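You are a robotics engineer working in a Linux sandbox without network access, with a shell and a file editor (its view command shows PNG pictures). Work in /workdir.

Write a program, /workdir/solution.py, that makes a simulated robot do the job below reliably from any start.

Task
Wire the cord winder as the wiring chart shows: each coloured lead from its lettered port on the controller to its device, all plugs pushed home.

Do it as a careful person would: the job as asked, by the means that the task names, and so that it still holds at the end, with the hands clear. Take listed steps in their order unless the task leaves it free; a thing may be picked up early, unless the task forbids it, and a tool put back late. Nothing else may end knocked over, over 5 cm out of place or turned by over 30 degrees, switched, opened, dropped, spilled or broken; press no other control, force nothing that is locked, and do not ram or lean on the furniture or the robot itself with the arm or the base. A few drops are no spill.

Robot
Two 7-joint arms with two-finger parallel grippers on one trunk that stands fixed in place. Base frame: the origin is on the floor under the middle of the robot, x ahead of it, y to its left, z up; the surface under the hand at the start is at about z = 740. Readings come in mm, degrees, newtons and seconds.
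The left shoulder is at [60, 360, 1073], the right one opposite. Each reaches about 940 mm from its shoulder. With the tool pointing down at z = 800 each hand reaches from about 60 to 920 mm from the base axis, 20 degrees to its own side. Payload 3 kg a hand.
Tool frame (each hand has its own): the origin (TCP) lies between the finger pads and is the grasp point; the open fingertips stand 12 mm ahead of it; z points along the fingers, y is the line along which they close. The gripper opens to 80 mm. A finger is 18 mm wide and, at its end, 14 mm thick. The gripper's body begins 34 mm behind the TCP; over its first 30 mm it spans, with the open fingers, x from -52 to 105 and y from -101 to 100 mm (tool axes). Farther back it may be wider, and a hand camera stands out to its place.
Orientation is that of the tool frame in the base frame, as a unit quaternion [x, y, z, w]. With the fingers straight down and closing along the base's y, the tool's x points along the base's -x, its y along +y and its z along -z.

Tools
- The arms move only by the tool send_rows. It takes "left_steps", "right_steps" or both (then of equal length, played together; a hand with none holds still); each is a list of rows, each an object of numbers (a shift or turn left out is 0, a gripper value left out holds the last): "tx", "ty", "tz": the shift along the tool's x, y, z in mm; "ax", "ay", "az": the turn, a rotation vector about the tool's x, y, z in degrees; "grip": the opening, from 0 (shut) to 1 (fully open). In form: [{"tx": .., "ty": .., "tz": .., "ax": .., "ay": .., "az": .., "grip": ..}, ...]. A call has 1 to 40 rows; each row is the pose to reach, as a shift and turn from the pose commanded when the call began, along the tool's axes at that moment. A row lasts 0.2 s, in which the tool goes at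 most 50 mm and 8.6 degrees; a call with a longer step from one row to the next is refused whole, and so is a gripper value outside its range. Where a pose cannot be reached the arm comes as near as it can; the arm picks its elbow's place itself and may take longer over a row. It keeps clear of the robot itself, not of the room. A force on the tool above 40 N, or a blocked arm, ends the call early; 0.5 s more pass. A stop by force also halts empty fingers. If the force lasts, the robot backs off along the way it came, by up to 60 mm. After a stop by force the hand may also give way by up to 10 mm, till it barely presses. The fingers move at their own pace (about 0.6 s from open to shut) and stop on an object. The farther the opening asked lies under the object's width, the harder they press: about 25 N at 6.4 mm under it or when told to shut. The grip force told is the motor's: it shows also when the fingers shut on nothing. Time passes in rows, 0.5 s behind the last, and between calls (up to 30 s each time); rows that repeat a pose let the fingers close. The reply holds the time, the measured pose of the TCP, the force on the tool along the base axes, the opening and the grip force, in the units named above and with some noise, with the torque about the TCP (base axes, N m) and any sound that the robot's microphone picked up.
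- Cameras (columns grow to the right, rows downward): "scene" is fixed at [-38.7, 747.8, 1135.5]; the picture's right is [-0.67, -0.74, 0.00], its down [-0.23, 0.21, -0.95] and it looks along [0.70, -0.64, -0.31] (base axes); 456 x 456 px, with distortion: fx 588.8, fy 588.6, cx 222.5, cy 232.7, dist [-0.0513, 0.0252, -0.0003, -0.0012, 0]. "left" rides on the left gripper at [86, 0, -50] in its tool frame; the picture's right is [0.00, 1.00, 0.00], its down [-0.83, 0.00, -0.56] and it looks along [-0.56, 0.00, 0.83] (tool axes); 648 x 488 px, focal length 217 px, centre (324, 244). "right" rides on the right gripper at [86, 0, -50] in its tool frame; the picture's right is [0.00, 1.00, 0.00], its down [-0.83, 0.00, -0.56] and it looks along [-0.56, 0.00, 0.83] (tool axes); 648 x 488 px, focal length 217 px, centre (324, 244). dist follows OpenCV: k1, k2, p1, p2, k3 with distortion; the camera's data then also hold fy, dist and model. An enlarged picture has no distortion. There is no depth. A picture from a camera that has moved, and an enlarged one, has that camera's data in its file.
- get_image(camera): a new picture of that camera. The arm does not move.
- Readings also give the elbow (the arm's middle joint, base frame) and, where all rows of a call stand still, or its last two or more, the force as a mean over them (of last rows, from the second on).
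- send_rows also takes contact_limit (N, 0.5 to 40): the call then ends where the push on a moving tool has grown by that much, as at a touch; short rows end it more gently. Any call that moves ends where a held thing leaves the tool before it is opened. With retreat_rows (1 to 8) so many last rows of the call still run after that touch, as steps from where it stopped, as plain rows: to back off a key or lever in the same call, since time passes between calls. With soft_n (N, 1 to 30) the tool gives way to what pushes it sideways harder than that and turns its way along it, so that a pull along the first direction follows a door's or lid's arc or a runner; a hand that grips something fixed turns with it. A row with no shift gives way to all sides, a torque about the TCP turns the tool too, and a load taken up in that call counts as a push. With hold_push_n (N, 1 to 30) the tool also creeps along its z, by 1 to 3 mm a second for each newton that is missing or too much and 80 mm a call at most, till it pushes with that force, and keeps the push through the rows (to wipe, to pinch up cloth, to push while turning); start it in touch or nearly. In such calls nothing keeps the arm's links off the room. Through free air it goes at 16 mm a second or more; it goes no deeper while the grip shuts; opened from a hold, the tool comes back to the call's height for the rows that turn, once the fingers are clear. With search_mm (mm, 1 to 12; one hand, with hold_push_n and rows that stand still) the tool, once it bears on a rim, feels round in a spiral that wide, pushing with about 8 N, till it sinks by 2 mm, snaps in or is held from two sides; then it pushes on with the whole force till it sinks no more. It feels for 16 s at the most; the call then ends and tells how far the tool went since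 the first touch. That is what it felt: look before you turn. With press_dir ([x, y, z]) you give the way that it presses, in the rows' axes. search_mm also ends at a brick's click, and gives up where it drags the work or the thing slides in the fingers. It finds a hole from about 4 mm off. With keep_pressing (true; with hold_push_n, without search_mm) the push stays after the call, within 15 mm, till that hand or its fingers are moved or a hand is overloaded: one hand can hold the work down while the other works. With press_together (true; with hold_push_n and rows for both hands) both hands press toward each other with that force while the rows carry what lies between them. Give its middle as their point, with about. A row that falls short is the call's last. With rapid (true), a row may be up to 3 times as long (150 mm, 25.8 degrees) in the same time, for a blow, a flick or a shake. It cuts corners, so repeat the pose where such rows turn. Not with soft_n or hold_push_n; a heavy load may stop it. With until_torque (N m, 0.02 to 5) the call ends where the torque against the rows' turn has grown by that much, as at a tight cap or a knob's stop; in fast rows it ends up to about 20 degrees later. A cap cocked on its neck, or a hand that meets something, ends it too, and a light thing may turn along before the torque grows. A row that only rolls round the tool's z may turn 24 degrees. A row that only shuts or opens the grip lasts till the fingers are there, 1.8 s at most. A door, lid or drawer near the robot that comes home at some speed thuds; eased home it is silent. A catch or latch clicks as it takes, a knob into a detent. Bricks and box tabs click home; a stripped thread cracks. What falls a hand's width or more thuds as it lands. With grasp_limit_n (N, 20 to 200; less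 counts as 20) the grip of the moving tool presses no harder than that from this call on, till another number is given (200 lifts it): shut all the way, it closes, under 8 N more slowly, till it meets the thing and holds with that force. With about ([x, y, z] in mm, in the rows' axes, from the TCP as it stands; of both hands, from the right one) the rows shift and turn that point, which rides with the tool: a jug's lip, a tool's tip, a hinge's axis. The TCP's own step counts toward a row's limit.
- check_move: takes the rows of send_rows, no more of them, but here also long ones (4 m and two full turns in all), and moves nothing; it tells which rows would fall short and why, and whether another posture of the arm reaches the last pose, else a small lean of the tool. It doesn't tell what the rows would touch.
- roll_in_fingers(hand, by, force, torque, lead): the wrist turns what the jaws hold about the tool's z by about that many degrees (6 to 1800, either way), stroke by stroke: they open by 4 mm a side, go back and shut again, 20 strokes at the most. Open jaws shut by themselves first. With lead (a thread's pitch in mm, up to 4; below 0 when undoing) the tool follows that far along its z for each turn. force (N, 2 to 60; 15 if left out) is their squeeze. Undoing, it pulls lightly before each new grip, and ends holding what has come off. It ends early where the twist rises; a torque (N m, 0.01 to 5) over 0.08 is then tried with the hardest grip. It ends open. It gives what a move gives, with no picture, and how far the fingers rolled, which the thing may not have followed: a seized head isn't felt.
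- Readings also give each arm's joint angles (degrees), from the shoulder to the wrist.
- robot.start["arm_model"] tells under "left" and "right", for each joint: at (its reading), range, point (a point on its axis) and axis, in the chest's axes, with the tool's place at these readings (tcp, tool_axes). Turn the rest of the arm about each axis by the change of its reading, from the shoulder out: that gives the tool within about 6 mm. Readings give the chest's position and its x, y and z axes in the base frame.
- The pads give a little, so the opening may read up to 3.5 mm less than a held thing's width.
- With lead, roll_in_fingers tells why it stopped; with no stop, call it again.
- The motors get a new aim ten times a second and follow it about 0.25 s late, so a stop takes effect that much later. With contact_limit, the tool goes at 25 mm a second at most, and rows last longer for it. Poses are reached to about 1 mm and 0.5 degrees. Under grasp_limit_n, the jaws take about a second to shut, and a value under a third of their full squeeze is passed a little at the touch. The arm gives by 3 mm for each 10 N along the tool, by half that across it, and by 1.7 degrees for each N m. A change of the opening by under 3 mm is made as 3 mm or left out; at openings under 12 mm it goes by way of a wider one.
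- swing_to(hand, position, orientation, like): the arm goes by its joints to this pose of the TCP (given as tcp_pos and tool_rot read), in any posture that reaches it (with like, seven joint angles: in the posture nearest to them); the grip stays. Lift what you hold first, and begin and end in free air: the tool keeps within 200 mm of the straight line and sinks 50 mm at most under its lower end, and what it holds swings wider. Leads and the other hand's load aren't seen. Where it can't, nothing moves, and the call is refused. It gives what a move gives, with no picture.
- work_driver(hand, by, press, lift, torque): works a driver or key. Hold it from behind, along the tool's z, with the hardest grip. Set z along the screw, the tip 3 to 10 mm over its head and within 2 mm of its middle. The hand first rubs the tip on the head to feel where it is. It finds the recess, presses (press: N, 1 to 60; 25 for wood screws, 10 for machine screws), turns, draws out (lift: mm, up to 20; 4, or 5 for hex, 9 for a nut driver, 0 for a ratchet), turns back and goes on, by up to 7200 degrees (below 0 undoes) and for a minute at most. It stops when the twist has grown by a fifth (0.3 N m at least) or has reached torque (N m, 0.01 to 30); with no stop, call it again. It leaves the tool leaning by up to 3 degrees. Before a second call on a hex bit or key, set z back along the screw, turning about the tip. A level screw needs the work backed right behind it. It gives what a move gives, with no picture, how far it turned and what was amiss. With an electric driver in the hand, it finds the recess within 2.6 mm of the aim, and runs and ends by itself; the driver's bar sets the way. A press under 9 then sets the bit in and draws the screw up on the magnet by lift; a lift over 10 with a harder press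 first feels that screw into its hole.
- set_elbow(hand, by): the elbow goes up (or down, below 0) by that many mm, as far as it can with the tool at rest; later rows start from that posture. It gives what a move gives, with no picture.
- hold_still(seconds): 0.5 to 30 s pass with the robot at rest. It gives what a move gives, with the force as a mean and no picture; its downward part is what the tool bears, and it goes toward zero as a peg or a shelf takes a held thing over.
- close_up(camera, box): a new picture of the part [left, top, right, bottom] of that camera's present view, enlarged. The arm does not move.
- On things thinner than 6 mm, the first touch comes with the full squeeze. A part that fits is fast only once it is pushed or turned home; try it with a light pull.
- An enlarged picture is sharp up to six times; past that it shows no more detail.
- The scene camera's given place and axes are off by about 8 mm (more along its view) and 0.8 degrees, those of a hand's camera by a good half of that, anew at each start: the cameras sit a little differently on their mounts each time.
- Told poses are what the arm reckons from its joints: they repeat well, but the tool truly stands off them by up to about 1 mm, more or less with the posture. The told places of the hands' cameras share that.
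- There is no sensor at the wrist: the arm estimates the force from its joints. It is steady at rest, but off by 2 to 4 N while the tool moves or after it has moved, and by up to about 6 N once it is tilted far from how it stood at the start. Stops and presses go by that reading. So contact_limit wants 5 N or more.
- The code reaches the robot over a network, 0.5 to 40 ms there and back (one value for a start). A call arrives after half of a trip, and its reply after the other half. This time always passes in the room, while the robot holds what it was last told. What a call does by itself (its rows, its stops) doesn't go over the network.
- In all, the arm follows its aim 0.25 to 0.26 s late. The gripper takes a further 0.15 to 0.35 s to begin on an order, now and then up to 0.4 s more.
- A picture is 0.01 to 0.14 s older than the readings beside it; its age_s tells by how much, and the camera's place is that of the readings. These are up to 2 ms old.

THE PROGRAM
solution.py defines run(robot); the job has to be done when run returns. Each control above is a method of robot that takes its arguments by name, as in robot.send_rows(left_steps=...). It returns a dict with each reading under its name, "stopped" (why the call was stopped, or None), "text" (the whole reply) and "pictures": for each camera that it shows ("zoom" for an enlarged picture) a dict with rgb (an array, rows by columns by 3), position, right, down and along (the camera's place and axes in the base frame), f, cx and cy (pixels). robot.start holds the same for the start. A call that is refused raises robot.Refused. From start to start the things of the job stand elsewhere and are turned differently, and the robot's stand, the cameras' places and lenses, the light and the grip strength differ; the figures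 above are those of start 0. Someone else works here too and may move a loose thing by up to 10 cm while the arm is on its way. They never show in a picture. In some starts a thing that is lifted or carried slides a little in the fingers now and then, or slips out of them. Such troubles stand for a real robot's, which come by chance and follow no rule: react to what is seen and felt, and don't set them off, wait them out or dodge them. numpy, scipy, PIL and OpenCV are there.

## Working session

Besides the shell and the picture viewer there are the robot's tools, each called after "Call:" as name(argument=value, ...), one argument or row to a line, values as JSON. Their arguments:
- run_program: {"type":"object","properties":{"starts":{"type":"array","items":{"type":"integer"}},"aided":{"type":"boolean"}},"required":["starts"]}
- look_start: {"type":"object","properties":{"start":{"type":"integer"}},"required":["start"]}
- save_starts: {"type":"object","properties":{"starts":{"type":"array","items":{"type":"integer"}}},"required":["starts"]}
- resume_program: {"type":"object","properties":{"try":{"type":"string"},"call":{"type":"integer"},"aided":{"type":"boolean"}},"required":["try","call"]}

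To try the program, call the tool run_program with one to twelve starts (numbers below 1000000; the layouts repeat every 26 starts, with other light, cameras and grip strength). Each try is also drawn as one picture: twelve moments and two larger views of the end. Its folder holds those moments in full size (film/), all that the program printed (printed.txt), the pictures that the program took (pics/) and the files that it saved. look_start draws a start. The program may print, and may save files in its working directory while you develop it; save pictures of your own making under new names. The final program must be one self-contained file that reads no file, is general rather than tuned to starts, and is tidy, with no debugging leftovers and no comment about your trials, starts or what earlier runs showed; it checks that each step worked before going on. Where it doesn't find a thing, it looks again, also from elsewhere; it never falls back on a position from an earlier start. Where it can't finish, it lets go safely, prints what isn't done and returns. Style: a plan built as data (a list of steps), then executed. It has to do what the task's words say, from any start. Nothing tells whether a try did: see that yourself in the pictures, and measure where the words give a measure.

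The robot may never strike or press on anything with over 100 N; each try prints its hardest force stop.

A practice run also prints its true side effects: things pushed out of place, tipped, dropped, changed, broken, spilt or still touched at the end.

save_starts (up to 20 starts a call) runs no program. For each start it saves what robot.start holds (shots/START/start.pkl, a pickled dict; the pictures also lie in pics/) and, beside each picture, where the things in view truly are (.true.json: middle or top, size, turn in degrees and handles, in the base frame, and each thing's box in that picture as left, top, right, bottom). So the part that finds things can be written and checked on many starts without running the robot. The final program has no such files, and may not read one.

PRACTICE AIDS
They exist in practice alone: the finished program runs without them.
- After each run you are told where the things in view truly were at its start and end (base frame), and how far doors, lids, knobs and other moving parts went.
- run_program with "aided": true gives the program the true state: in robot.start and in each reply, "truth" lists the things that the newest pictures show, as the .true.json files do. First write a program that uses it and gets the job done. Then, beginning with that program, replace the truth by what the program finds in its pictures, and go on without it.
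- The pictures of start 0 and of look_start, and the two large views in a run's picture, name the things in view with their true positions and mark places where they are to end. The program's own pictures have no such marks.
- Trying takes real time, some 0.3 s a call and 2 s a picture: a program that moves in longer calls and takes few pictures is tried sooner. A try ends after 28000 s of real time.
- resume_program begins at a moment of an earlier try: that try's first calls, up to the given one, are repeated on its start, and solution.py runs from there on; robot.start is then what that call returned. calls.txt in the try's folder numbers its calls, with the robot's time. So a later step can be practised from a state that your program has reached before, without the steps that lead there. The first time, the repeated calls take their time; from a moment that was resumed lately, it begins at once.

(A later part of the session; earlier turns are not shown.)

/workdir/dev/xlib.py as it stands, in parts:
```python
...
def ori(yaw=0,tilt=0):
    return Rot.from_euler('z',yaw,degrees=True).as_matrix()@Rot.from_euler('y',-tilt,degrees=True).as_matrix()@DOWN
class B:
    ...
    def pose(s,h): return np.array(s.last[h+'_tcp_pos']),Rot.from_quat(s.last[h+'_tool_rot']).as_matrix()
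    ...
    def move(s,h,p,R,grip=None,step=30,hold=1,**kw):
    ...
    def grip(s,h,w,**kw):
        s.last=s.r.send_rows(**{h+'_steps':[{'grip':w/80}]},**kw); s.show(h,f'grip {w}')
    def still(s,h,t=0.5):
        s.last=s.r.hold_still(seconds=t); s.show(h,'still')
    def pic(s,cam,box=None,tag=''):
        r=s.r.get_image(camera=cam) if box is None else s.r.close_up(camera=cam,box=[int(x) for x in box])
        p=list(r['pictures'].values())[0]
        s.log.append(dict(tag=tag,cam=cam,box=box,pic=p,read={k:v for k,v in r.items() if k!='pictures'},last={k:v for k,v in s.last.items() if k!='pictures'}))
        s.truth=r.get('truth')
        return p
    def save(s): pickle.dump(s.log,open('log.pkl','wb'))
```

View /workdir/dev/g.png

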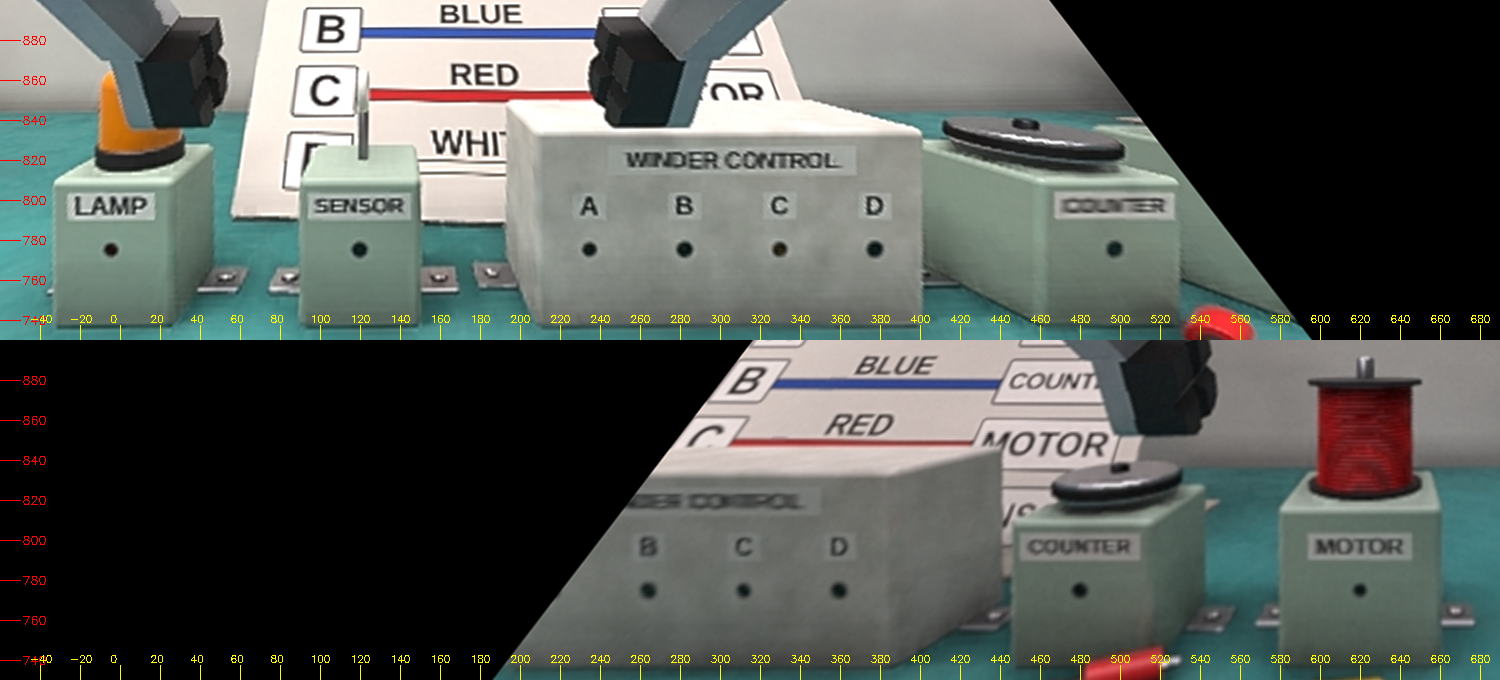

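```bash
cd /workdir; ls; ls dev runs; cat dev/xlib.py; cat dev/e4.py; cat dev/data.py; cat dev/grid.py
```

```text
dev
pics
runs
shots
solution.py
start0
dev:
cal.pkl
col.py
data.py
e2.py
e3.py
e4.py
explore1.py
fing.py
fing2.py
g.png
g2.png
gauge.py
grid.py
holes1.py
m_left0.png
m_left1.png
m_left2.png
m_right0.png
m_right1.png
m_right2.png
m_scene0.png
m_scene1.png
m_scene2.png
meas1.py
ml.py
mont.py
tmpl.py
tr.py
world_cal.pkl
xlib.py

runs:
002_start1
004_start0
005_start0
006_start0
007_start0
007_start1
007_start10
007_start11
007_start2
007_start3
007_start4
007_start5
007_start6
007_start7
007_start8
007_start9
import numpy as np, pickle, time, os
from scipy.spatial.transform import Rotation as Rot
np.set_printoptions(precision=2,suppress=True,linewidth=200)
DOWN=np.diag([-1.,1.,-1.])
def ori(yaw=0,tilt=0):
    return Rot.from_euler('z',yaw,degrees=True).as_matrix()@Rot.from_euler('y',-tilt,degrees=True).as_matrix()@DOWN
class B:
    def __init__(s,robot):
        s.r=robot; s.last=robot.start; s.log=[]
        if 'left_tcp_pos' not in s.last: s.last=robot.hold_still(seconds=0.5)
    def pose(s,h): return np.array(s.last[h+'_tcp_pos']),Rot.from_quat(s.last[h+'_tool_rot']).as_matrix()
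    def show(s,h,tag):
        L=s.last
        print(tag,h,'t',L['time'],'pos',L[h+'_tcp_pos'],'F',L[h+'_ft_force'],'w',L[h+'_width'],'g',L[h+'_grip_force'],'stop',L['stopped'],{k:v for k,v in L.items() if not k.startswith(('left_','right_','chest','left j','right j')) and k not in('text','truth','pictures','time','stopped')})
    def move(s,h,p,R,grip=None,step=30,hold=1,**kw):
        p0,R0=s.pose(h); d=R0.T@(np.array(p,float)-p0); a=Rot.from_matrix(R0.T@R).as_rotvec(degrees=True)
        n=int(max(1,np.ceil(np.linalg.norm(d)/step),np.ceil(np.linalg.norm(a)/7)))
        rows=[]
        for i in list(range(1,n+1))+[n]*hold:
            r=dict(zip(['tx','ty','tz','ax','ay','az'],map(float,np.r_[d,a]*i/n)))
            if grip is not None: r['grip']=grip
            rows.append(r)
        t=time.time()
        s.last=s.r.send_rows(**{h+'_steps':rows},**kw)
        p1,R1=s.pose(h)
        s.show(h,f'move {np.array(p)} err {p1-p} {Rot.from_matrix(R1@R.T).as_rotvec(degrees=True)} ({time.time()-t:.1f}s)')
        return s.last
    def grip(s,h,w,**kw):
        s.last=s.r.send_rows(**{h+'_steps':[{'grip':w/80}]},**kw); s.show(h,f'grip {w}')
    def still(s,h,t=0.5):
        s.last=s.r.hold_still(seconds=t); s.show(h,'still')
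    def pic(s,cam,box=None,tag=''):
        r=s.r.get_image(camera=cam) if box is None else s.r.close_up(camera=cam,box=[int(x) for x in box])
        p=list(r['pictures'].values())[0]
        s.log.append(dict(tag=tag,cam=cam,box=box,pic=p,read={k:v for k,v in r.items() if k!='pictures'},last={k:v for k,v in s.last.items() if k!='pictures'}))
        s.truth=r.get('truth')
        return p
    def save(s): pickle.dump(s.log,open('log.pkl','wb'))
def run(robot):
    b=B(robot); b.show=lambda *a:None
    for h,s in (('left',1),('right',-1)):
        b.move(h,[440,s*300,930],ori(0,0),hold=2); b.pic(h,tag='open')
        b.grip(h,40); b.pic(h,[234,270,414,405],tag='f40')
        b.grip(h,0); b.pic(h,[264,285,384,375],tag='f0')
        b.grip(h,80)
    for h,s in (('left',1),('right',-1)):
        b.move(h,[540,s*60,890],ori(0,25),hold=2); b.pic(h,tag='row0')
        b.move(h,[540,s*250,890],ori(0,25),hold=2); b.pic(h,tag='row1')
        b.move(h,[580,s*260,940],ori(0,0),hold=2); b.pic(h,tag='top')
    b.save()
import pickle,glob,numpy as np,cv2
def survey(i):
    return pickle.load(open(sorted(glob.glob(f'/workdir/runs/007_start{i}/log.pkl'))[0],'rb'))
def grid(ims,cols,out='/workdir/dev/g.png',sc=1):
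    ims=[cv2.resize(np.ascontiguousarray(i),None,fx=sc,fy=sc,interpolation=cv2.INTER_AREA if sc<1 else cv2.INTER_CUBIC) for i in ims]
    H=max(i.shape[0] for i in ims); W=max(i.shape[1] for i in ims)
    ims=[cv2.copyMakeBorder(i,0,H-i.shape[0],0,W-i.shape[1],0) for i in ims]
    while len(ims)%cols: ims.append(ims[0]*0)
    cv2.imwrite(out,np.vstack([np.hstack(ims[i:i+cols]) for i in range(0,len(ims),cols)])[...,::-1])
import sys,cv2,numpy as np
# usage: grid.py out cols [-r] [-s scale] files...
a=sys.argv[1:]; out=a.pop(0); cols=int(a.pop(0)); rot=False; sc=1
while a[0].startswith('-'):
    o=a.pop(0)
    if o=='-r': rot=True
    if o=='-s': sc=float(a.pop(0))
ims=[]
for f in a:
    im=cv2.imread(f)
    if rot and 'scene' not in f: im=im[::-1,::-1].copy()
    im=cv2.resize(im,None,fx=sc,fy=sc,interpolation=cv2.INTER_AREA if sc<1 else cv2.INTER_CUBIC)
    cv2.putText(im,f.split('/')[-1][:-4],(4,16),0,0.55,(0,255,255),1)
    ims.append(im)
H=max(i.shape[0] for i in ims); W=max(i.shape[1] for i in ims)
ims=[cv2.copyMakeBorder(i,0,H-i.shape[0],0,W-i.shape[1],0) for i in ims]
while len(ims)%cols: ims.append(ims[0]*0)
cv2.imwrite(out,np.vstack([np.hstack(ims[i:i+cols]) for i in range(0,len(ims),cols)]))
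```

```bash
cd /workdir; cat dev/fing2.py; echo ------; cat dev/holes1.py; echo ------; cat dev/gauge.py; echo -----; cat dev/tmpl.py; echo ----; cat dev/e3.py
```

```text
import sys; sys.path.insert(0,'/workdir/dev')
from fing import *
W=np.array(pickle.load(open('/workdir/dev/world_cal.pkl','rb')))
def outline(w,g):
    t,t2,zb,xf,zf,xc,zc=g
    P=[];N=[];s=np.linspace(.08,.92,10)
    for sg in(1,-1):
        for k in s:
            P.append([xc,sg*(w/2+t),zc+(zb-zc)*k]);N.append([0,sg,0])
            P.append([xc+(xf-xc)*k,sg*(w/2+t2),zc+(zf-zc)*k]);N.append([0,sg,0])
        for k in s[::2]:
            P.append([xc,sg*(w/2+2+6*k),zb]);N.append([0,0,1])
            P.append([xf,sg*(w/2+2+5*k),zf]);N.append([-1,0,0])
    return np.array(P,float),np.array(N,float)
def prep(pic,s): return ndi.gaussian_filter(np.minimum(pic['rgb'].max(2).astype(np.float32),160),s)
D=[];k=0
for i in range(12):
    L=survey(i)
    for h in('left','right'):
        E={e['tag']:e for e in L if e['cam']==h}
        D.append(dict(i=i,h=h,E=E,c=W[k,:3].copy(),w=W[k,:3],R=RM@Rot.from_rotvec(W[k,3:6],degrees=True).as_matrix(),ims={k:prep(E[k]['pic'],{'f40':1.5}.get(k,.6)) for k in('open','f40','row0','row1','top')}));k+=1
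def tot(d,c,g,keys=('open','f40','f40','top'),dd=.4,R=None):
    return sum(score(d['ims'][k],*outline({'f40':40}.get(k,80),g),c,d['R'] if R is None else R,d['E'][k]['pic'],dd) for k in keys)
def nm(f,x0,st): return optimize.minimize(f,x0,method='Nelder-Mead',options=dict(initial_simplex=np.r_[[x0],x0+np.eye(len(x0))*st],xatol=.005,fatol=.01,maxfev=2000)).x
g=np.array([9.2,7.9,11.7,-5.7,-5,8.75,-3.4])
for dd in(1.5,.8,.4):
    g=nm(lambda x:-sum(tot(d,d['c'],x,dd=dd) for d in D),g,.4);print(g)
    for d in D: d['c']=nm(lambda c:-tot(d,c,g,dd=dd),d['c'],.5)
for it in range(2):
    g=nm(lambda x:-sum(tot(d,d['c'],x) for d in D),g,.2)
    for d in D: d['c']=nm(lambda c:-tot(d,c,g),d['c'],.3)
    e=np.array([d['c']-d['w'] for d in D]);print(g,e.mean(0),e.std(0))
o=np.array([nm(lambda c:-tot(d,c,g,('open','top','row0','row1')),d['c'],.3)-d['c'] for d in D]);print('open only',o.mean(0),o.std(0))
------
import sys; sys.path.insert(0,'/workdir/dev')
from fing import *
cal={(d['i'],d['h']):d for d in pickle.load(open('/workdir/dev/cal.pkl','rb'))}
def campose(e,c,r=(0,0,0)):
    h=e['cam'];p=np.array(e['last'][h+'_tcp_pos']);R=Rot.from_quat(e['last'][h+'_tool_rot']).as_matrix()
    return p+R@c,R@RM@Rot.from_rotvec(r,degrees=True).as_matrix()
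def blobs(pic):
    g=pic['rgb'].astype(np.float32).mean(2)
    bg=cv2.morphologyEx(g,cv2.MORPH_CLOSE,np.ones((13,13)))
    k=1-g/np.maximum(bg,20)
    n,lab,st,cen=cv2.connectedComponentsWithStats((k>.35).astype(np.uint8))
    out=[]
    for j in range(1,n):
        x,y,w,h,a=st[j]
        if 5<a<90 and a>.5*w*h and max(w,h)<2.2*min(w,h):
            m=ndi.binary_dilation(lab==j)*np.clip(k-.1,0,1);out.append(ndi.center_of_mass(m)[::-1])
    return np.array(out)
if __name__=='__main__':
  ims=[]
  for i in range(12):
    pts=[]
    for e in survey(i):
        if e['tag'] not in('row0','row1'): continue
        p,R=campose(e,cal[i,e['cam']]['c']);pic=e['pic'];b=blobs(pic)
        d=np.c_[(b+.5-[324,244])/pic['f'],np.ones(len(b))]@R.T
        P=p+d*((775-p[2])/d[:,2])[:,None]
        pts+=[q for q in P if 600<q[0]<900 and abs(q[1]-p[1])<280]
        if i in(1,8):
            im=pic['rgb'].copy()
            for u in b: cv2.circle(im,tuple(int(round(v)) for v in u),6,(255,0,255),1)
            ims.append(im[::-1,::-1][50:300])
    pts=np.array(pts)
    x=max(pts[:,0],key=lambda x:(abs(pts[:,0]-x)<8).sum())
    q=pts[abs(pts[:,0]-x)<12];q=q[np.argsort(-q[:,1])]
    gs=np.split(q,np.where(np.diff(q[:,1])<-15)[0]+1)
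    m=np.array([g.mean(0) for g in gs])
    print(i,'x',m[:,0].round(),'y0',m[0,1].round(),'dy',np.diff(m[:,1]).round())
  grid(ims,2)
------
import sys; sys.path.insert(0,'/workdir/dev')
from holes1 import *
import json
def ramp(x,a,b): return np.clip((x-a)/(b-a),0,1)
def maps(rgb):
    r,g,b=np.moveaxis(rgb.astype(np.float32)+4,-1,0)
    red=ramp(1-g/r,.3,.55); yel=ramp(1-b/g,.2,.5)*(1-red); blu=ramp(1-g/b,.22,.42)*(1-red)
    grey=ramp(r/g,.66,.88); table=(1-grey)*(1-blu)*(1-yel)
    white=grey*(1-red)*(1-yel)*(1-blu)*ramp(g,50,90)
    return dict(red=red,yellow=yel,blue=blu,white=white,table=table)
def miss(o,d,c,a):
    w=o-c;wa=w@a;da=d@a;wp=w-wa*a;dp=d-da[:,None]*a;n=np.maximum((dp*dp).sum(1),1e-6)
    t=-(dp@wp)/n;rho=np.linalg.norm(wp+t[:,None]*dp,axis=1)
    h=np.sqrt(np.maximum(7.5**2-rho**2,0)/n)*abs(da)
    return np.maximum(rho-7.5,(abs(wa+t*da)-h-15)*np.sqrt(n))
def plugs_truth(i):
    T={}
    for c in ['scene','left','right']:
        for t in json.load(open(f'/workdir/shots/{i}/pics/000_{c}.true.json'))['things']: T[(t['name'],tuple(t['centre']))]=t
    T=list(T.values());out=[]
    for t in T:
        if 'plug' not in t['name']: continue
        col=t['name'].split()[0];c=np.array(t['centre'])
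        ld=[l for l in T if l['name']==col+' lead'][0];e=min(np.array(ld['corners']),key=lambda e:np.linalg.norm(e-c))
        a=(c-e)/np.linalg.norm(c-e)
        out.append((col,c-a*(t['size'][2]-50)/2,a))
    return out
if __name__=='__main__':
  res=[]
  for i in range(12):
    T=plugs_truth(i)
    for h in('left','right'):
        obs=[];E=[e for e in survey(i) if e['cam']==h and e['box'] is None];c0=cal[i,h]['c']
        for e in E:
            p,R=campose(e,c0);pic=e['pic'];M=maps(pic['rgb'])
            for col,c,a in T:
                q=(c-p)@R;u=q[:2]/q[2]*pic['f']+[323.5,243.5]
                if not(40<u[0]<608 and 20<u[1]<290): continue
                k=int(26*pic['f']/q[2]*1.3)
                vv,uu=np.mgrid[max(0,int(u[1])-k):int(u[1])+k,max(0,int(u[0])-k):min(648,int(u[0])+k)]
                d=np.c_[(uu.ravel()-323.5)/pic['f'],(vv.ravel()-243.5)/pic['f'],np.ones(uu.size)]@R.T;d/=np.linalg.norm(d,axis=1)[:,None]
                w=(M[col]-M['table'])[vv,uu].ravel();soft=.6*q[2]/pic['f']
                def f(x):
                    aa=np.array([np.cos(x[2]/15),np.sin(x[2]/15),0])
                    return -(w*(.5-.5*np.tanh(miss(p,d,np.r_[x[:2],747.5],aa)/soft))).sum()
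                x0=np.r_[c[:2],np.arctan2(a[1],a[0])*15]
                x=optimize.minimize(f,x0,method='Nelder-Mead',options=dict(initial_simplex=np.r_[[x0],x0+np.eye(3)*3],xatol=.02,fatol=.01)).x
                qq=(np.r_[x[:2],747.5]-p)@R
                obs.append((e,np.r_[c[:2],747.5],qq[:2]/qq[2]*217.1,x[:2]-c[:2],(x[2]-x0[2])/15*57.3))
        def r(x):
            o=[]
            for e,c,u,*_ in obs:
                p,R=campose(e,x[:3],x[3:6]);q=(c-p)@R;o.append(q[:2]/q[2]*217.1-u)
            return np.r_[np.concatenate(o),x[3:6]*.5]
        s=optimize.least_squares(r,np.r_[c0,0,0,0],loss='soft_l1',f_scale=.7)
        err=np.array([o[3] for o in obs])
        # finger point as seen by the camera -> tool frame through the world-calibrated pose
        F=np.array([8.75,0,4.]);Rw=RM@Rot.from_rotvec(s.x[3:6],degrees=True).as_matrix()
        Rf=RM@Rot.from_rotvec(cal[i,h]['r'],degrees=True).as_matrix()
        g=s.x[:3]+Rw@(Rf.T@(F-c0))-F
        print(i,h,len(obs),'cam',s.x[:3],'rot',s.x[3:6],'gauge',g,'rms',s.fun.std().round(2),'err',np.median(err,0))
        res.append(np.r_[s.x,g])
  print(np.mean(res,0),np.std(res,0))
  pickle.dump(res,open('/workdir/dev/world_cal.pkl','wb'))
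-----
import sys; sys.path.insert(0,'/workdir/dev')
from holes1 import *
W=np.array(pickle.load(open('/workdir/dev/world_cal.pkl','rb')))
S=np.array([0,120,231,277,323,369,487,623.])
X=[697,797,697,697,797,797,797,797,697,697,697,797];Y=[390,240,240,240,240,340,290,390,240,290,240,390]
out=[]
for i in range(12):
    rays=[[] for _ in S]
    for e in survey(i):
        if e['tag'] not in('row0','row1','top','open'): continue
        w=W[2*i+(e['cam']=='right')];p,R=campose(e,w[:3],w[3:6]);pic=e['pic'];b=blobs(pic)
        for k,s in enumerate(S):
            q=(np.array([X[i],Y[i]-s,775])-p)@R;u=q[:2]/q[2]*217.1+[323.5,243.5]
            j=np.linalg.norm(b-u,axis=1).argmin()
            if np.linalg.norm(b[j]-u)<4 and u[1]<300:
                d=R@np.r_[(b[j]-[323.5,243.5])/217.1,1];rays[k].append((p,d/np.linalg.norm(d)))
    P=[]
    for r in rays:
        A=sum(np.eye(3)-np.outer(d,d) for p,d in r);bb=sum((np.eye(3)-np.outer(d,d))@p for p,d in r)
        P.append(np.linalg.solve(A,bb) if len(r)>2 else np.full(3,np.nan))
    out.append(np.array(P)-[X[i],Y[i],0])
out=np.array(out);print(np.nanmedian(out,0).T);print(np.nanstd(out,0).T)
# orthophoto of the face plane and of the tops
i=0;ims=[]
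for e in survey(i):
    if e['tag'] in('row1',):
        w=W[2*i+(e['cam']=='right')];p,R=campose(e,w[:3],w[3:6])
        zz,yy=np.mgrid[900:730:-.5,450:-300:-.5];P=np.stack([np.full(yy.shape,696.),yy,zz],-1)
        q=(P-p)@R;u=(q[...,:2]/q[...,2:]*217.1+[323.5,243.5]).astype(np.float32)
        im=cv2.remap(e['pic']['rgb'],u[...,0],u[...,1],cv2.INTER_CUBIC)
        for z in range(740,900,20): cv2.line(im,(0,(900-z)*2),(20,(900-z)*2),(255,0,0));cv2.putText(im,str(z),(22,(900-z)*2+4),0,.4,(255,0,0))
        for s in range(-40,700,20): x=int((450-390+s)*2);cv2.line(im,(x,325),(x,340),(255,255,0));cv2.putText(im,str(s),(x-10,322),0,.33,(255,255,0))
        ims.append(im)
grid(ims,1)
----
def run(robot):
    b=B(robot)
    b.move('left',[492.3,426,830],ori(91,30),grip=32/80)
    b.move('left',[492.3,426,770],ori(91,30)); b.pic('left')
    b.move('left',[492.3,426,755.9],ori(91,30),step=5); b.pic('left')
    b.grip('left',0)
    b.pic('left'); b.pic('left',[244,230,404,350])
    b.move('left',[492.3,426,810],ori(91,30)); b.pic('left')
    b.move('left',[580,263,810],ori(0,30),step=15); b.still('left')
    b.pic('left'); b.pic('left',[244,230,404,350]); b.pic('scene')
    print([t for t in b.truth if t['name']=='white plug'])
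    # end pinch
    R=ori(9,30)
    p=np.array([654.,-227,747.5])
    tcp=p-R[:,2]*(12+4.2)
    b.move('right',tcp+[-15,0,60],R,grip=42/80)
    b.move('right',tcp+[-5,0,12],R); b.pic('right')
    b.move('right',tcp,R,step=4); b.still('right'); b.pic('right',[224,230,424,380])
    b.grip('right',0,grasp_limit_n=20); b.pic('right',[224,230,424,380])
    b.move('right',tcp+[-15,0,40],R,step=10); b.pic('right',[224,230,424,380])
    b.move('right',tcp+[-70,-30,40],R,step=10); b.pic('right')
    b.move('right',tcp+[-70,-30,1],R,step=8)
    b.grip('right',42)
    b.move('right',tcp+[-70,-30,80],R); b.pic('right')
    b.save()
```

View /workdir/start0/pics/000_scene.png

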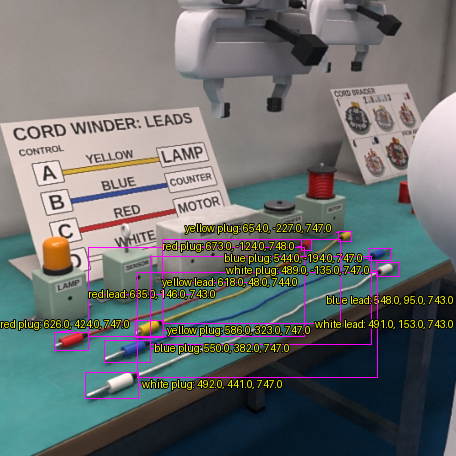

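```bash
cd /workdir; cat dev/fing.py; ls runs/006_start0/pics | grep png; cat runs/006_start0/calls.txt | cut -c1-150; python dev/grid.py dev/g.png 3 -r -s 0.8 runs/006_start0/pics/00[1-9]*.png
```

```text
import sys; sys.path.insert(0,'/workdir/dev')
from data import *
from scipy.spatial.transform import Rotation as Rot
from scipy import ndimage as ndi, optimize
np.set_printoptions(precision=2,suppress=True,linewidth=200)
def mount(e):
    h=e['cam'];p=np.array(e['last'][h+'_tcp_pos']);R=Rot.from_quat(e['last'][h+'_tool_rot']).as_matrix()
    c=e['pic'];Rc=np.c_[c['right'],c['down'],c['along']]
    return R.T@(c['position']-p),R.T@Rc
a=np.radians(34.17); RM=np.array([[0,1,0],[-np.cos(a),0,-np.sin(a)],[-np.sin(a),0,np.cos(a)]]).T
def outline(w,g):
    t,t2,zb,xf,zt=g
    P=[];N=[];s=np.linspace(0,1,10)
    for sg in(1,-1):
        for k in s:
            P.append([8.75,sg*(w/2+t),-2+12*k]);N.append([0,sg,0])
            P.append([7.5-11*k,sg*(w/2+t2),zt-1.3*k-.1]);N.append([0,sg,0])
        for k in s[::2]:
            P.append([8.75,sg*(w/2+2+5*k),zb]);N.append([0,0,1])
            P.append([xf,sg*(w/2+2+3.5*k),zt-1.6]);N.append([-1,0,0])
        for k in s[::5]:
            P.append([8.75,sg*(w/2+t2+0.25*(t-t2)+0.5*(t-t2)*k),zt]);N.append([0,0,-1])
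    return np.array(P,float),np.array(N,float)
def proj(P,c,R,pic):
    q=(P-c[...,None,:])@R
    return q[...,:2]/q[...,2:]*pic['f']+[pic['cx']-.5,pic['cy']-.5]
def score(img,P,N,c,R,pic,d):
    a=proj(P+N*d,c,R,pic);b=proj(P-N*d,c,R,pic)
    f=lambda u:ndi.map_coordinates(img,[u[...,1],u[...,0]],order=1,mode='nearest')
    return (f(a)-f(b)).mean(-1)
def prep(pic,s): return ndi.gaussian_filter(np.minimum(pic['rgb'].max(2).astype(np.float32),110),s)
if __name__=='__main__':
    D=[]
    g0=np.array([7.85,6.6,11.5,-5.1,-2.8])
    for i in range(12):
        L=survey(i)
        for h in('left','right'):
            E={e['tag']:e for e in L if e['cam']==h}
            pic=E['open']['pic'];img=prep(pic,1.5);P,N=outline(80,g0)
            G=np.stack(np.meshgrid(*[np.arange(-20,20.1,1.)]*3,indexing='ij'),-1).reshape(-1,3)+[86,0,-50]
            s=score(img,P,N,G,RM,pic,1.5);c=G[s.argmax()]
            D.append(dict(i=i,h=h,E=E,c=c,r=np.zeros(3),ims={k:prep(E[k]['pic'],{'open':.6,'f40':1.5,'f0':2}[k]) for k in('open','f40','f0')}))
    def tot(d,c,r,g,keys=('open','f40','f0'),dd=.35):
        R=RM@Rot.from_rotvec(r,degrees=True).as_matrix()
        return sum(score(d['ims'][k],*outline({'open':80,'f40':40,'f0':0}[k],g),c,R,d['E'][k]['pic'],dd) for k in keys)
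    g=g0
    for it in range(3):
        for d in D:
            for dd in([1,.35] if it==0 else [.35]):
                x0=np.r_[d['c'],d['r'][1:]]
                x=optimize.minimize(lambda x:-tot(d,x[:3],np.r_[0,x[3:]],g,dd=dd),x0,method='Nelder-Mead',options=dict(initial_simplex=np.r_[[x0],x0+np.eye(5)*.4],xatol=.01,fatol=.01)).x
                d['c']=x[:3];d['r']=np.r_[0,x[3:]]
        x=optimize.minimize(lambda x:-sum(tot(d,d['c'],d['r'],np.r_[x,-2.8]) for d in D),g[:4],method='Nelder-Mead',options=dict(initial_simplex=np.r_[[g[:4]],g[:4]+np.eye(4)*.3],xatol=.01,fatol=.1)).x
        g=np.r_[x,-2.8];print(g)
    ims=[]
    for d in D:
        x0=d['c'];x=optimize.minimize(lambda x:-tot(d,x,np.zeros(3),g,('open',),.5),x0,method='Nelder-Mead',options=dict(initial_simplex=np.r_[[x0],x0+np.eye(3)*.4],xatol=.01,fatol=.01)).x
        print(d['i'],d['h'],d['c'],d['r'],x-d['c'],mount(d['E']['open'])[0],round(tot(d,d['c'],d['r'],g)))
        if len(ims)<6:
          for k,w in(('f40',40),('f0',0)):
            im=d['E'][k]['pic']['rgb'].copy()
            for u in proj(outline(w,g)[0],d['c'],RM@Rot.from_rotvec(d['r'],degrees=True).as_matrix(),d['E'][k]['pic']): cv2.circle(im,tuple(int(round(v)) for v in u),1,(255,0,0),-1)
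            ims.append(im[::-1,::-1])
    print(np.mean([d['c'] for d in D],0),np.std([d['c'] for d in D],0))
    grid(ims[:4],2)
    pickle.dump([{k:d[k] for k in('i','h','c','r')} for d in D],open('/workdir/dev/cal.pkl','wb'))
000_left.png
000_right.png
000_scene.png
004_left.png
006_left.png
008_left.png
009_zoom.png
011_left.png
015_left.png
016_zoom.png
017_scene.png
020_right.png
024_zoom.png
026_zoom.png
028_zoom.png
031_right.png
035_right.png
1 4.6 s send_rows
2 5.9 s send_rows
3 5.9 s get_image
4 7.2 s send_rows
5 7.3 s get_image
6 8.4 s send_rows
7 8.4 s get_image
8 8.4 s close_up
9 9.5 s send_rows
10 9.5 s get_image
11 13.1 s send_rows
12 14.1 s hold_still
13 14.1 s get_image
14 14.1 s close_up
15 14.1 s get_image
16 16.9 s send_rows
17 18.0 s send_rows
18 18.0 s get_image
19 19.5 s send_rows
20 20.5 s hold_still
21 20.5 s close_up
22 21.8 s send_rows
23 21.8 s close_up
24 23.6 s send_rows
25 23.6 s close_up
26 25.7 s send_rows
27 25.7 s get_image
28 27.4 s send_rows
29 28.6 s send_rows
30 29.9 s send_rows
31 29.9 s get_image
```

View /workdir/dev/g.png

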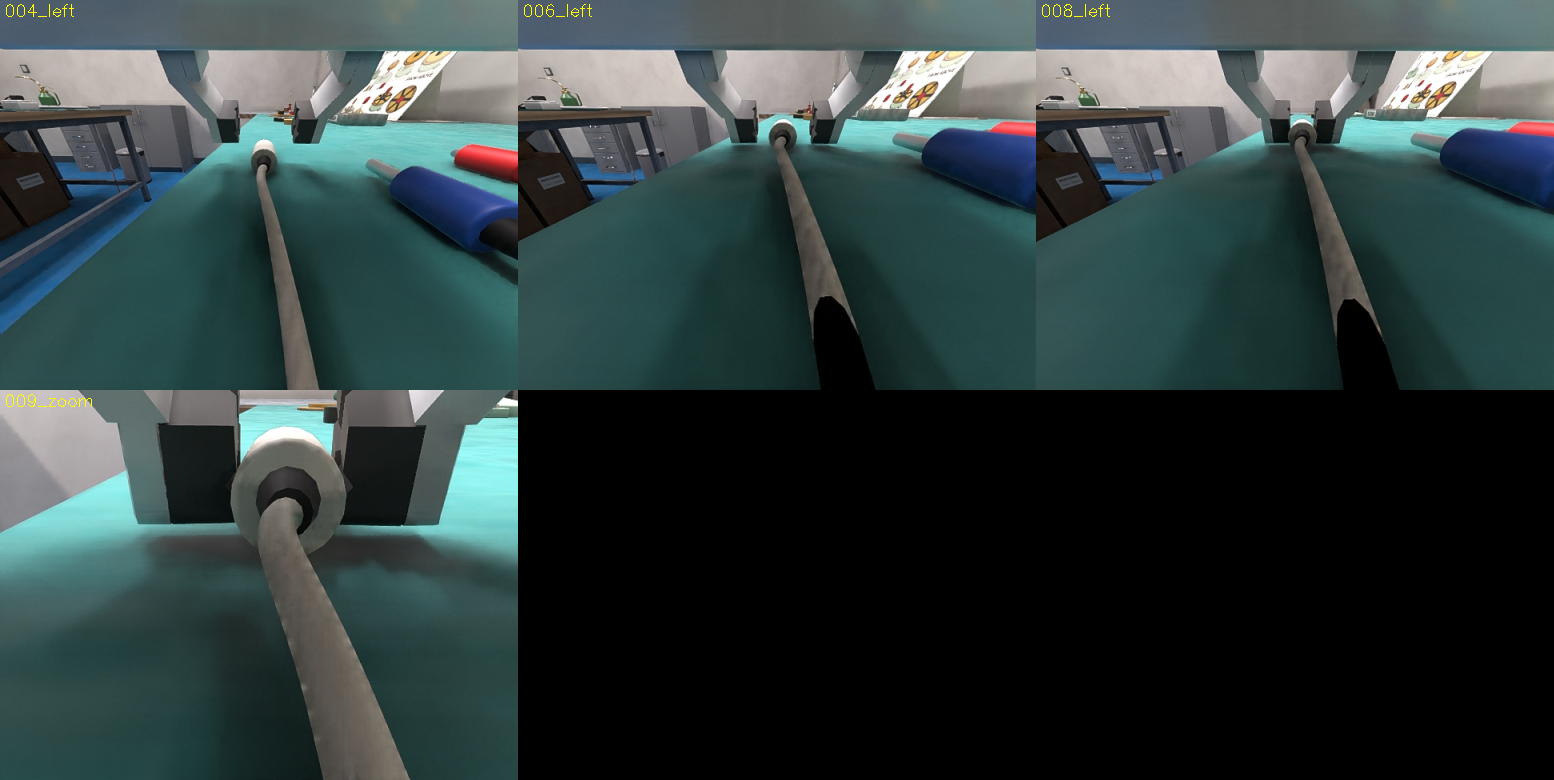

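```bash
cd /workdir; cat > dev/e5.py <<'EOF'
def run(robot):
    b=B(robot); h='left'; R=ori(0,30)
    def tp():
        b.pic(h,[244,230,404,350]); print([(t['name'],t['centre'],t.get('yaw')) for t in b.truth if t['name']=='white plug'])
    b.move(h,[620,269.6,776],R,step=10,hold=2); tp()
    b.move(h,[630,269.6,787.8],R,step=10,hold=2); tp()
    b.move(h,[650,269.6,787.8],R,step=3,hold=0,contact_limit=8); print(b.last['text']); tp()
    b.still(h)
    d=R.T@np.array([1.,0,0])
    b.last=robot.send_rows(left_steps=[{}]*10,hold_push_n=15,search_mm=4,press_dir=[float(v) for v in d]); print(b.last['text']); tp()
    b.still(h)
    b.last=robot.send_rows(left_steps=[{}]*15,hold_push_n=28,press_dir=[float(v) for v in d]); print(b.last['text']); tp()
    b.still(h)
    b.grip(h,26); tp(); b.pic('scene',[60,230,200,370])
    p,_=b.pose(h)
    b.move(h,p+[-30,0,60],R); b.pic(h); tp()
    b.save()
EOF
cat dev/xlib.py dev/e5.py > solution.py
```

```text
(no output)
```

Call:
resume_program(
  try="006_start0",
  call=12,
  aided=true,
)

```text
start 0: the program ran to its end; ended at 37 s after 19 calls; force stops 0; side effects: none; picture: runs/008_start0/film.png
truly, at the start (base frame, mm): red lead middle [635.0, 146.0, 743.0]; red plug middle [626.0, 424.0, 747.0], turned 2.0 degrees; red plug middle [673.0, -124.0, 748.0], turned -144.0 degrees; blue lead middle [548.0, 95.0, 743.0]; blue plug middle [550.0, 382.0, 747.0], turned 1.0 degrees; blue plug middle [544.0, -194.0, 747.0], turned 1.0 degrees; yellow lead middle [618.0, 48.0, 744.0]; yellow plug middle [586.0, 323.0, 747.0], turned -174.0 degrees; yellow plug middle [654.0, -227.0, 747.0], turned 9.0 degrees; white lead middle [491.0, 153.0, 743.0]; white plug middle [492.0, 441.0, 747.0],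 turned 1.0 degrees; white plug middle [489.0, -135.0, 747.0], turned 175.0 degrees
truly, at the end (base frame, mm): red lead middle [635.0, 146.0, 743.0]; red plug middle [626.0, 424.0, 747.0], turned 2.0 degrees; red plug middle [673.0, -124.0, 748.0], turned -144.0 degrees; blue lead middle [548.0, 95.0, 743.0]; blue plug middle [550.0, 382.0, 747.0], turned 1.0 degrees; blue plug middle [544.0, -194.0, 747.0], turned 1.0 degrees; yellow lead middle [618.0, 48.0, 744.0]; yellow plug middle [586.0, 323.0, 747.0], turned -174.0 degrees; yellow plug middle [654.0, -227.0, 747.0], turned 9.0 degrees; white lead middle [506.0, 132.0, 749.0]; white plug middle [682.0, 270.0, 780.0], turned -86.0 degrees; white plug middle [488.0, -131.0, 748.0], turned 178.0 degrees; wiring chart middle [889.0, 154.0, 873.0], turned -94.0 degrees
eft_ft_torque: [-0.06, -0.08, -0.07]
left_width: 14.0
left_grip_force: 25.2
left_joint angles: [-153.7, -38.2, 156.8, 127.2, -34.7, -14.8, 46.9]
left_elbow: [302.9, 276.0, 1273.9]
right_tcp_pos: [613.0, -125.5, 1099.4]
right_tool_rot: [0.0, 1.0, 0.0, 0.0]
right_ft_force: [0.1, -0.5, 1.1]
right_mean force: [-0.08, 1.06, -0.17]
right_ft_torque: [0.01, -0.04, 0.0]
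right_width: 80.1
right_grip_force: 0.1
right_joint angles: [18.1, 8.0, 5.1, 104.1, -0.7, 67.9, 23.5]
right_elbow: [176.8, -314.1, 1374.0]
left joints allow a turn about the tool's z of: [310.0, -90.0]
the left tool went since the first touch: [8.5, 0.2, 1.4]
chest position: [0.1, -0.1, 1073.0]
chest axes: [[1.0, 0.0, 0.0], [0.0, 1.0, 0.0], [0.0, 0.0, 1.0]]
stopped in row 10 (left hand): it sank and bears again, or is held from two sides; the commanded pose is now the measured one
[('white plug', [671.0, 270.0, 780.0], -86.0), ('white plug', [488.0, -131.0, 748.0], 178.0)]
still left t 28.7 pos [655.9, 270.2, 789.1] F [-0.5, -0.1, 0.2] w 14.0 g 25.0 stop None {}
time: 32.2
left_tcp_pos: [667.6, 270.0, 788.9]
left_tool_rot: [0.004, 0.97, 0.006, 0.245]
left_ft_force: [-27.6, 1.4, 4.8]
left_mean force: [-22.0, 0.54, 3.96]
left_ft_torque: [0.1, 0.05, -0.03]
left_width: 14.0
left_grip_force: 25.5
left_joint angles: [-157.7, -38.4, 160.6, 124.4, -36.1, -11.5, 46.5]
left_elbow: [308.0, 288.0, 1272.0]
right_tcp_pos: [612.3, -125.4, 1100.0]
right_tool_rot: [0.0, 1.0, 0.0, 0.0]
right_ft_force: [1.3, -0.7, 0.1]
right_mean force: [1.16, -0.69, 0.28]
right_ft_torque: [-0.02, 0.01, 0.0]
right_width: 80.1
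right_grip_force: 0.0
right_joint angles: [18.1, 8.0, 5.1, 104.1, -0.7, 67.9, 23.5]
right_elbow: [176.8, -314.1, 1374.0]
left joints allow a turn about the tool's z of: [360.0, -90.0]
chest position: [-0.7, 0.0, 1073.0]
chest axes: [[1.0, 0.0, 0.0007], [0.0, 1.0, 0.0], [-0.0007, 0.0, 1.0]]
heard: snap
[('white plug', [682.0, 270.0, 780.0], -86.0), ('white plug', [488.0, -131.0, 748.0], 178.0)]
still left t 33.2 pos [667.6, 270.0, 788.9] F [-27.7, 1.0, 4.7] w 14.0 g 25.0 stop None {}
grip 26 left t 35.2 pos [667.7, 270.0, 789.0] F [-1.7, -0.6, -1.4] w 26.0 g 0.1 stop None {}
[('white plug', [682.0, 270.0, 780.0], -86.0), ('white plug', [488.0, -131.0, 748.0], 178.0)]
move [637.7 270.  849. ] err [ 8.1  0.6 -1.6] [-0.31 -0.74  0.27] (1.0s) left t 36.5 pos [645.8, 270.6, 847.4] F [-0.4, 0.1, -0.8] w 26.0 g 0.1 stop None {}
[('white plug', [682.0, 270.0, 780.0], -86.0), ('white plug', [488.0, -131.0, 748.0], 178.0)]
```

```bash
cd /workdir; grep -v -E "^(right|chest|left_elbow|left_joint|left joints)" runs/008_start0/printed.txt | cut -c1-260; ls runs/008_start0/pics | grep png; python dev/grid.py dev/g.png 3 -r -s 0.8 $(ls runs/008_start0/pics/*.png | grep -v 000_ | tail -9)
```

```text
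move [620.  269.6 776. ] err [-0.3  0.2 -0.1] [ 0.03 -0.02 -0.11] (5.1s) left t 16.2 pos [619.7, 269.8, 775.9] F [-0.6, -0.8, 0.8] w 14.0 g 24.8 stop None {}
[('white plug', [635.0, 270.0, 767.0], -81.0), ('white plug', [488.0, -131.0, 748.0], 178.0)]
move [630.  269.6 787.8] err [-0.1 -0.4  0.1] [ 0.03 -0.02 -0.11] (2.7s) left t 17.5 pos [629.9, 269.2, 787.9] F [-1.1, -0.6, -0.8] w 14.0 g 25.0 stop None {}
[('white plug', [645.0, 269.0, 779.0], -81.0), ('white plug', [488.0, -131.0, 748.0], 178.0)]
move [650.  269.6 787.8] err [-2.7  0.3 -0.2] [0.   0.09 0.  ] (5.7s) left t 19.8 pos [647.3, 269.9, 787.6] F [-1.3, -0.1, 0.5] w 14.0 g 24.9 stop stopped in row 7 (left hand): the force on the tool changed by as much as was asked; the commanded pose now lies 
time: 19.8
left_tcp_pos: [647.3, 269.9, 787.6]
left_tool_rot: [0.0, 0.966, 0.0, 0.258]
left_ft_force: [-1.3, -0.1, 0.5]
left_ft_torque: [-0.02, -0.13, -0.01]
left_width: 14.0
left_grip_force: 24.9
stopped in row 7 (left hand): the force on the tool changed by as much as was asked; the commanded pose now lies on the row's line, as far along as the tool got
[('white plug', [663.0, 270.0, 779.0], -75.0), ('white plug', [488.0, -131.0, 748.0], 178.0)]
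still left t 20.8 pos [647.3, 270.0, 787.6] F [-0.4, -0.2, 0.6] w 14.0 g 25.0 stop None {}
time: 27.6
left_tcp_pos: [655.9, 270.2, 789.1]
left_tool_rot: [0.003, 0.968, 0.004, 0.251]
left_ft_force: [-0.4, -0.3, 0.1]
left_mean force: [-8.45, -1.11, 1.61]
left_ft_torque: [-0.06, -0.08, -0.07]
left_width: 14.0
left_grip_force: 25.2
the left tool went since the first touch: [8.5, 0.2, 1.4]
stopped in row 10 (left hand): it sank and bears again, or is held from two sides; the commanded pose is now the measured one
[('white plug', [671.0, 270.0, 780.0], -86.0), ('white plug', [488.0, -131.0, 748.0], 178.0)]
still left t 28.7 pos [655.9, 270.2, 789.1] F [-0.5, -0.1, 0.2] w 14.0 g 25.0 stop None {}
time: 32.2
left_tcp_pos: [667.6, 270.0, 788.9]
left_tool_rot: [0.004, 0.97, 0.006, 0.245]
left_ft_force: [-27.6, 1.4, 4.8]
left_mean force: [-22.0, 0.54, 3.96]
left_ft_torque: [0.1, 0.05, -0.03]
left_width: 14.0
left_grip_force: 25.5
heard: snap
[('white plug', [682.0, 270.0, 780.0], -86.0), ('white plug', [488.0, -131.0, 748.0], 178.0)]
still left t 33.2 pos [667.6, 270.0, 788.9] F [-27.7, 1.0, 4.7] w 14.0 g 25.0 stop None {}
grip 26 left t 35.2 pos [667.7, 270.0, 789.0] F [-1.7, -0.6, -1.4] w 26.0 g 0.1 stop None {}
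[('white plug', [682.0, 270.0, 780.0], -86.0), ('white plug', [488.0, -131.0, 748.0], 178.0)]
move [637.7 270.  849. ] err [ 8.1  0.6 -1.6] [-0.31 -0.74  0.27] (1.0s) left t 36.5 pos [645.8, 270.6, 847.4] F [-0.4, 0.1, -0.8] w 26.0 g 0.1 stop None {}
[('white plug', [682.0, 270.0, 780.0], -86.0), ('white plug', [488.0, -131.0, 748.0], 178.0)]
017_zoom.png
019_zoom.png
022_zoom.png
026_zoom.png
029_zoom.png
033_zoom.png
034_zoom.png
036_left.png
037_zoom.png
```

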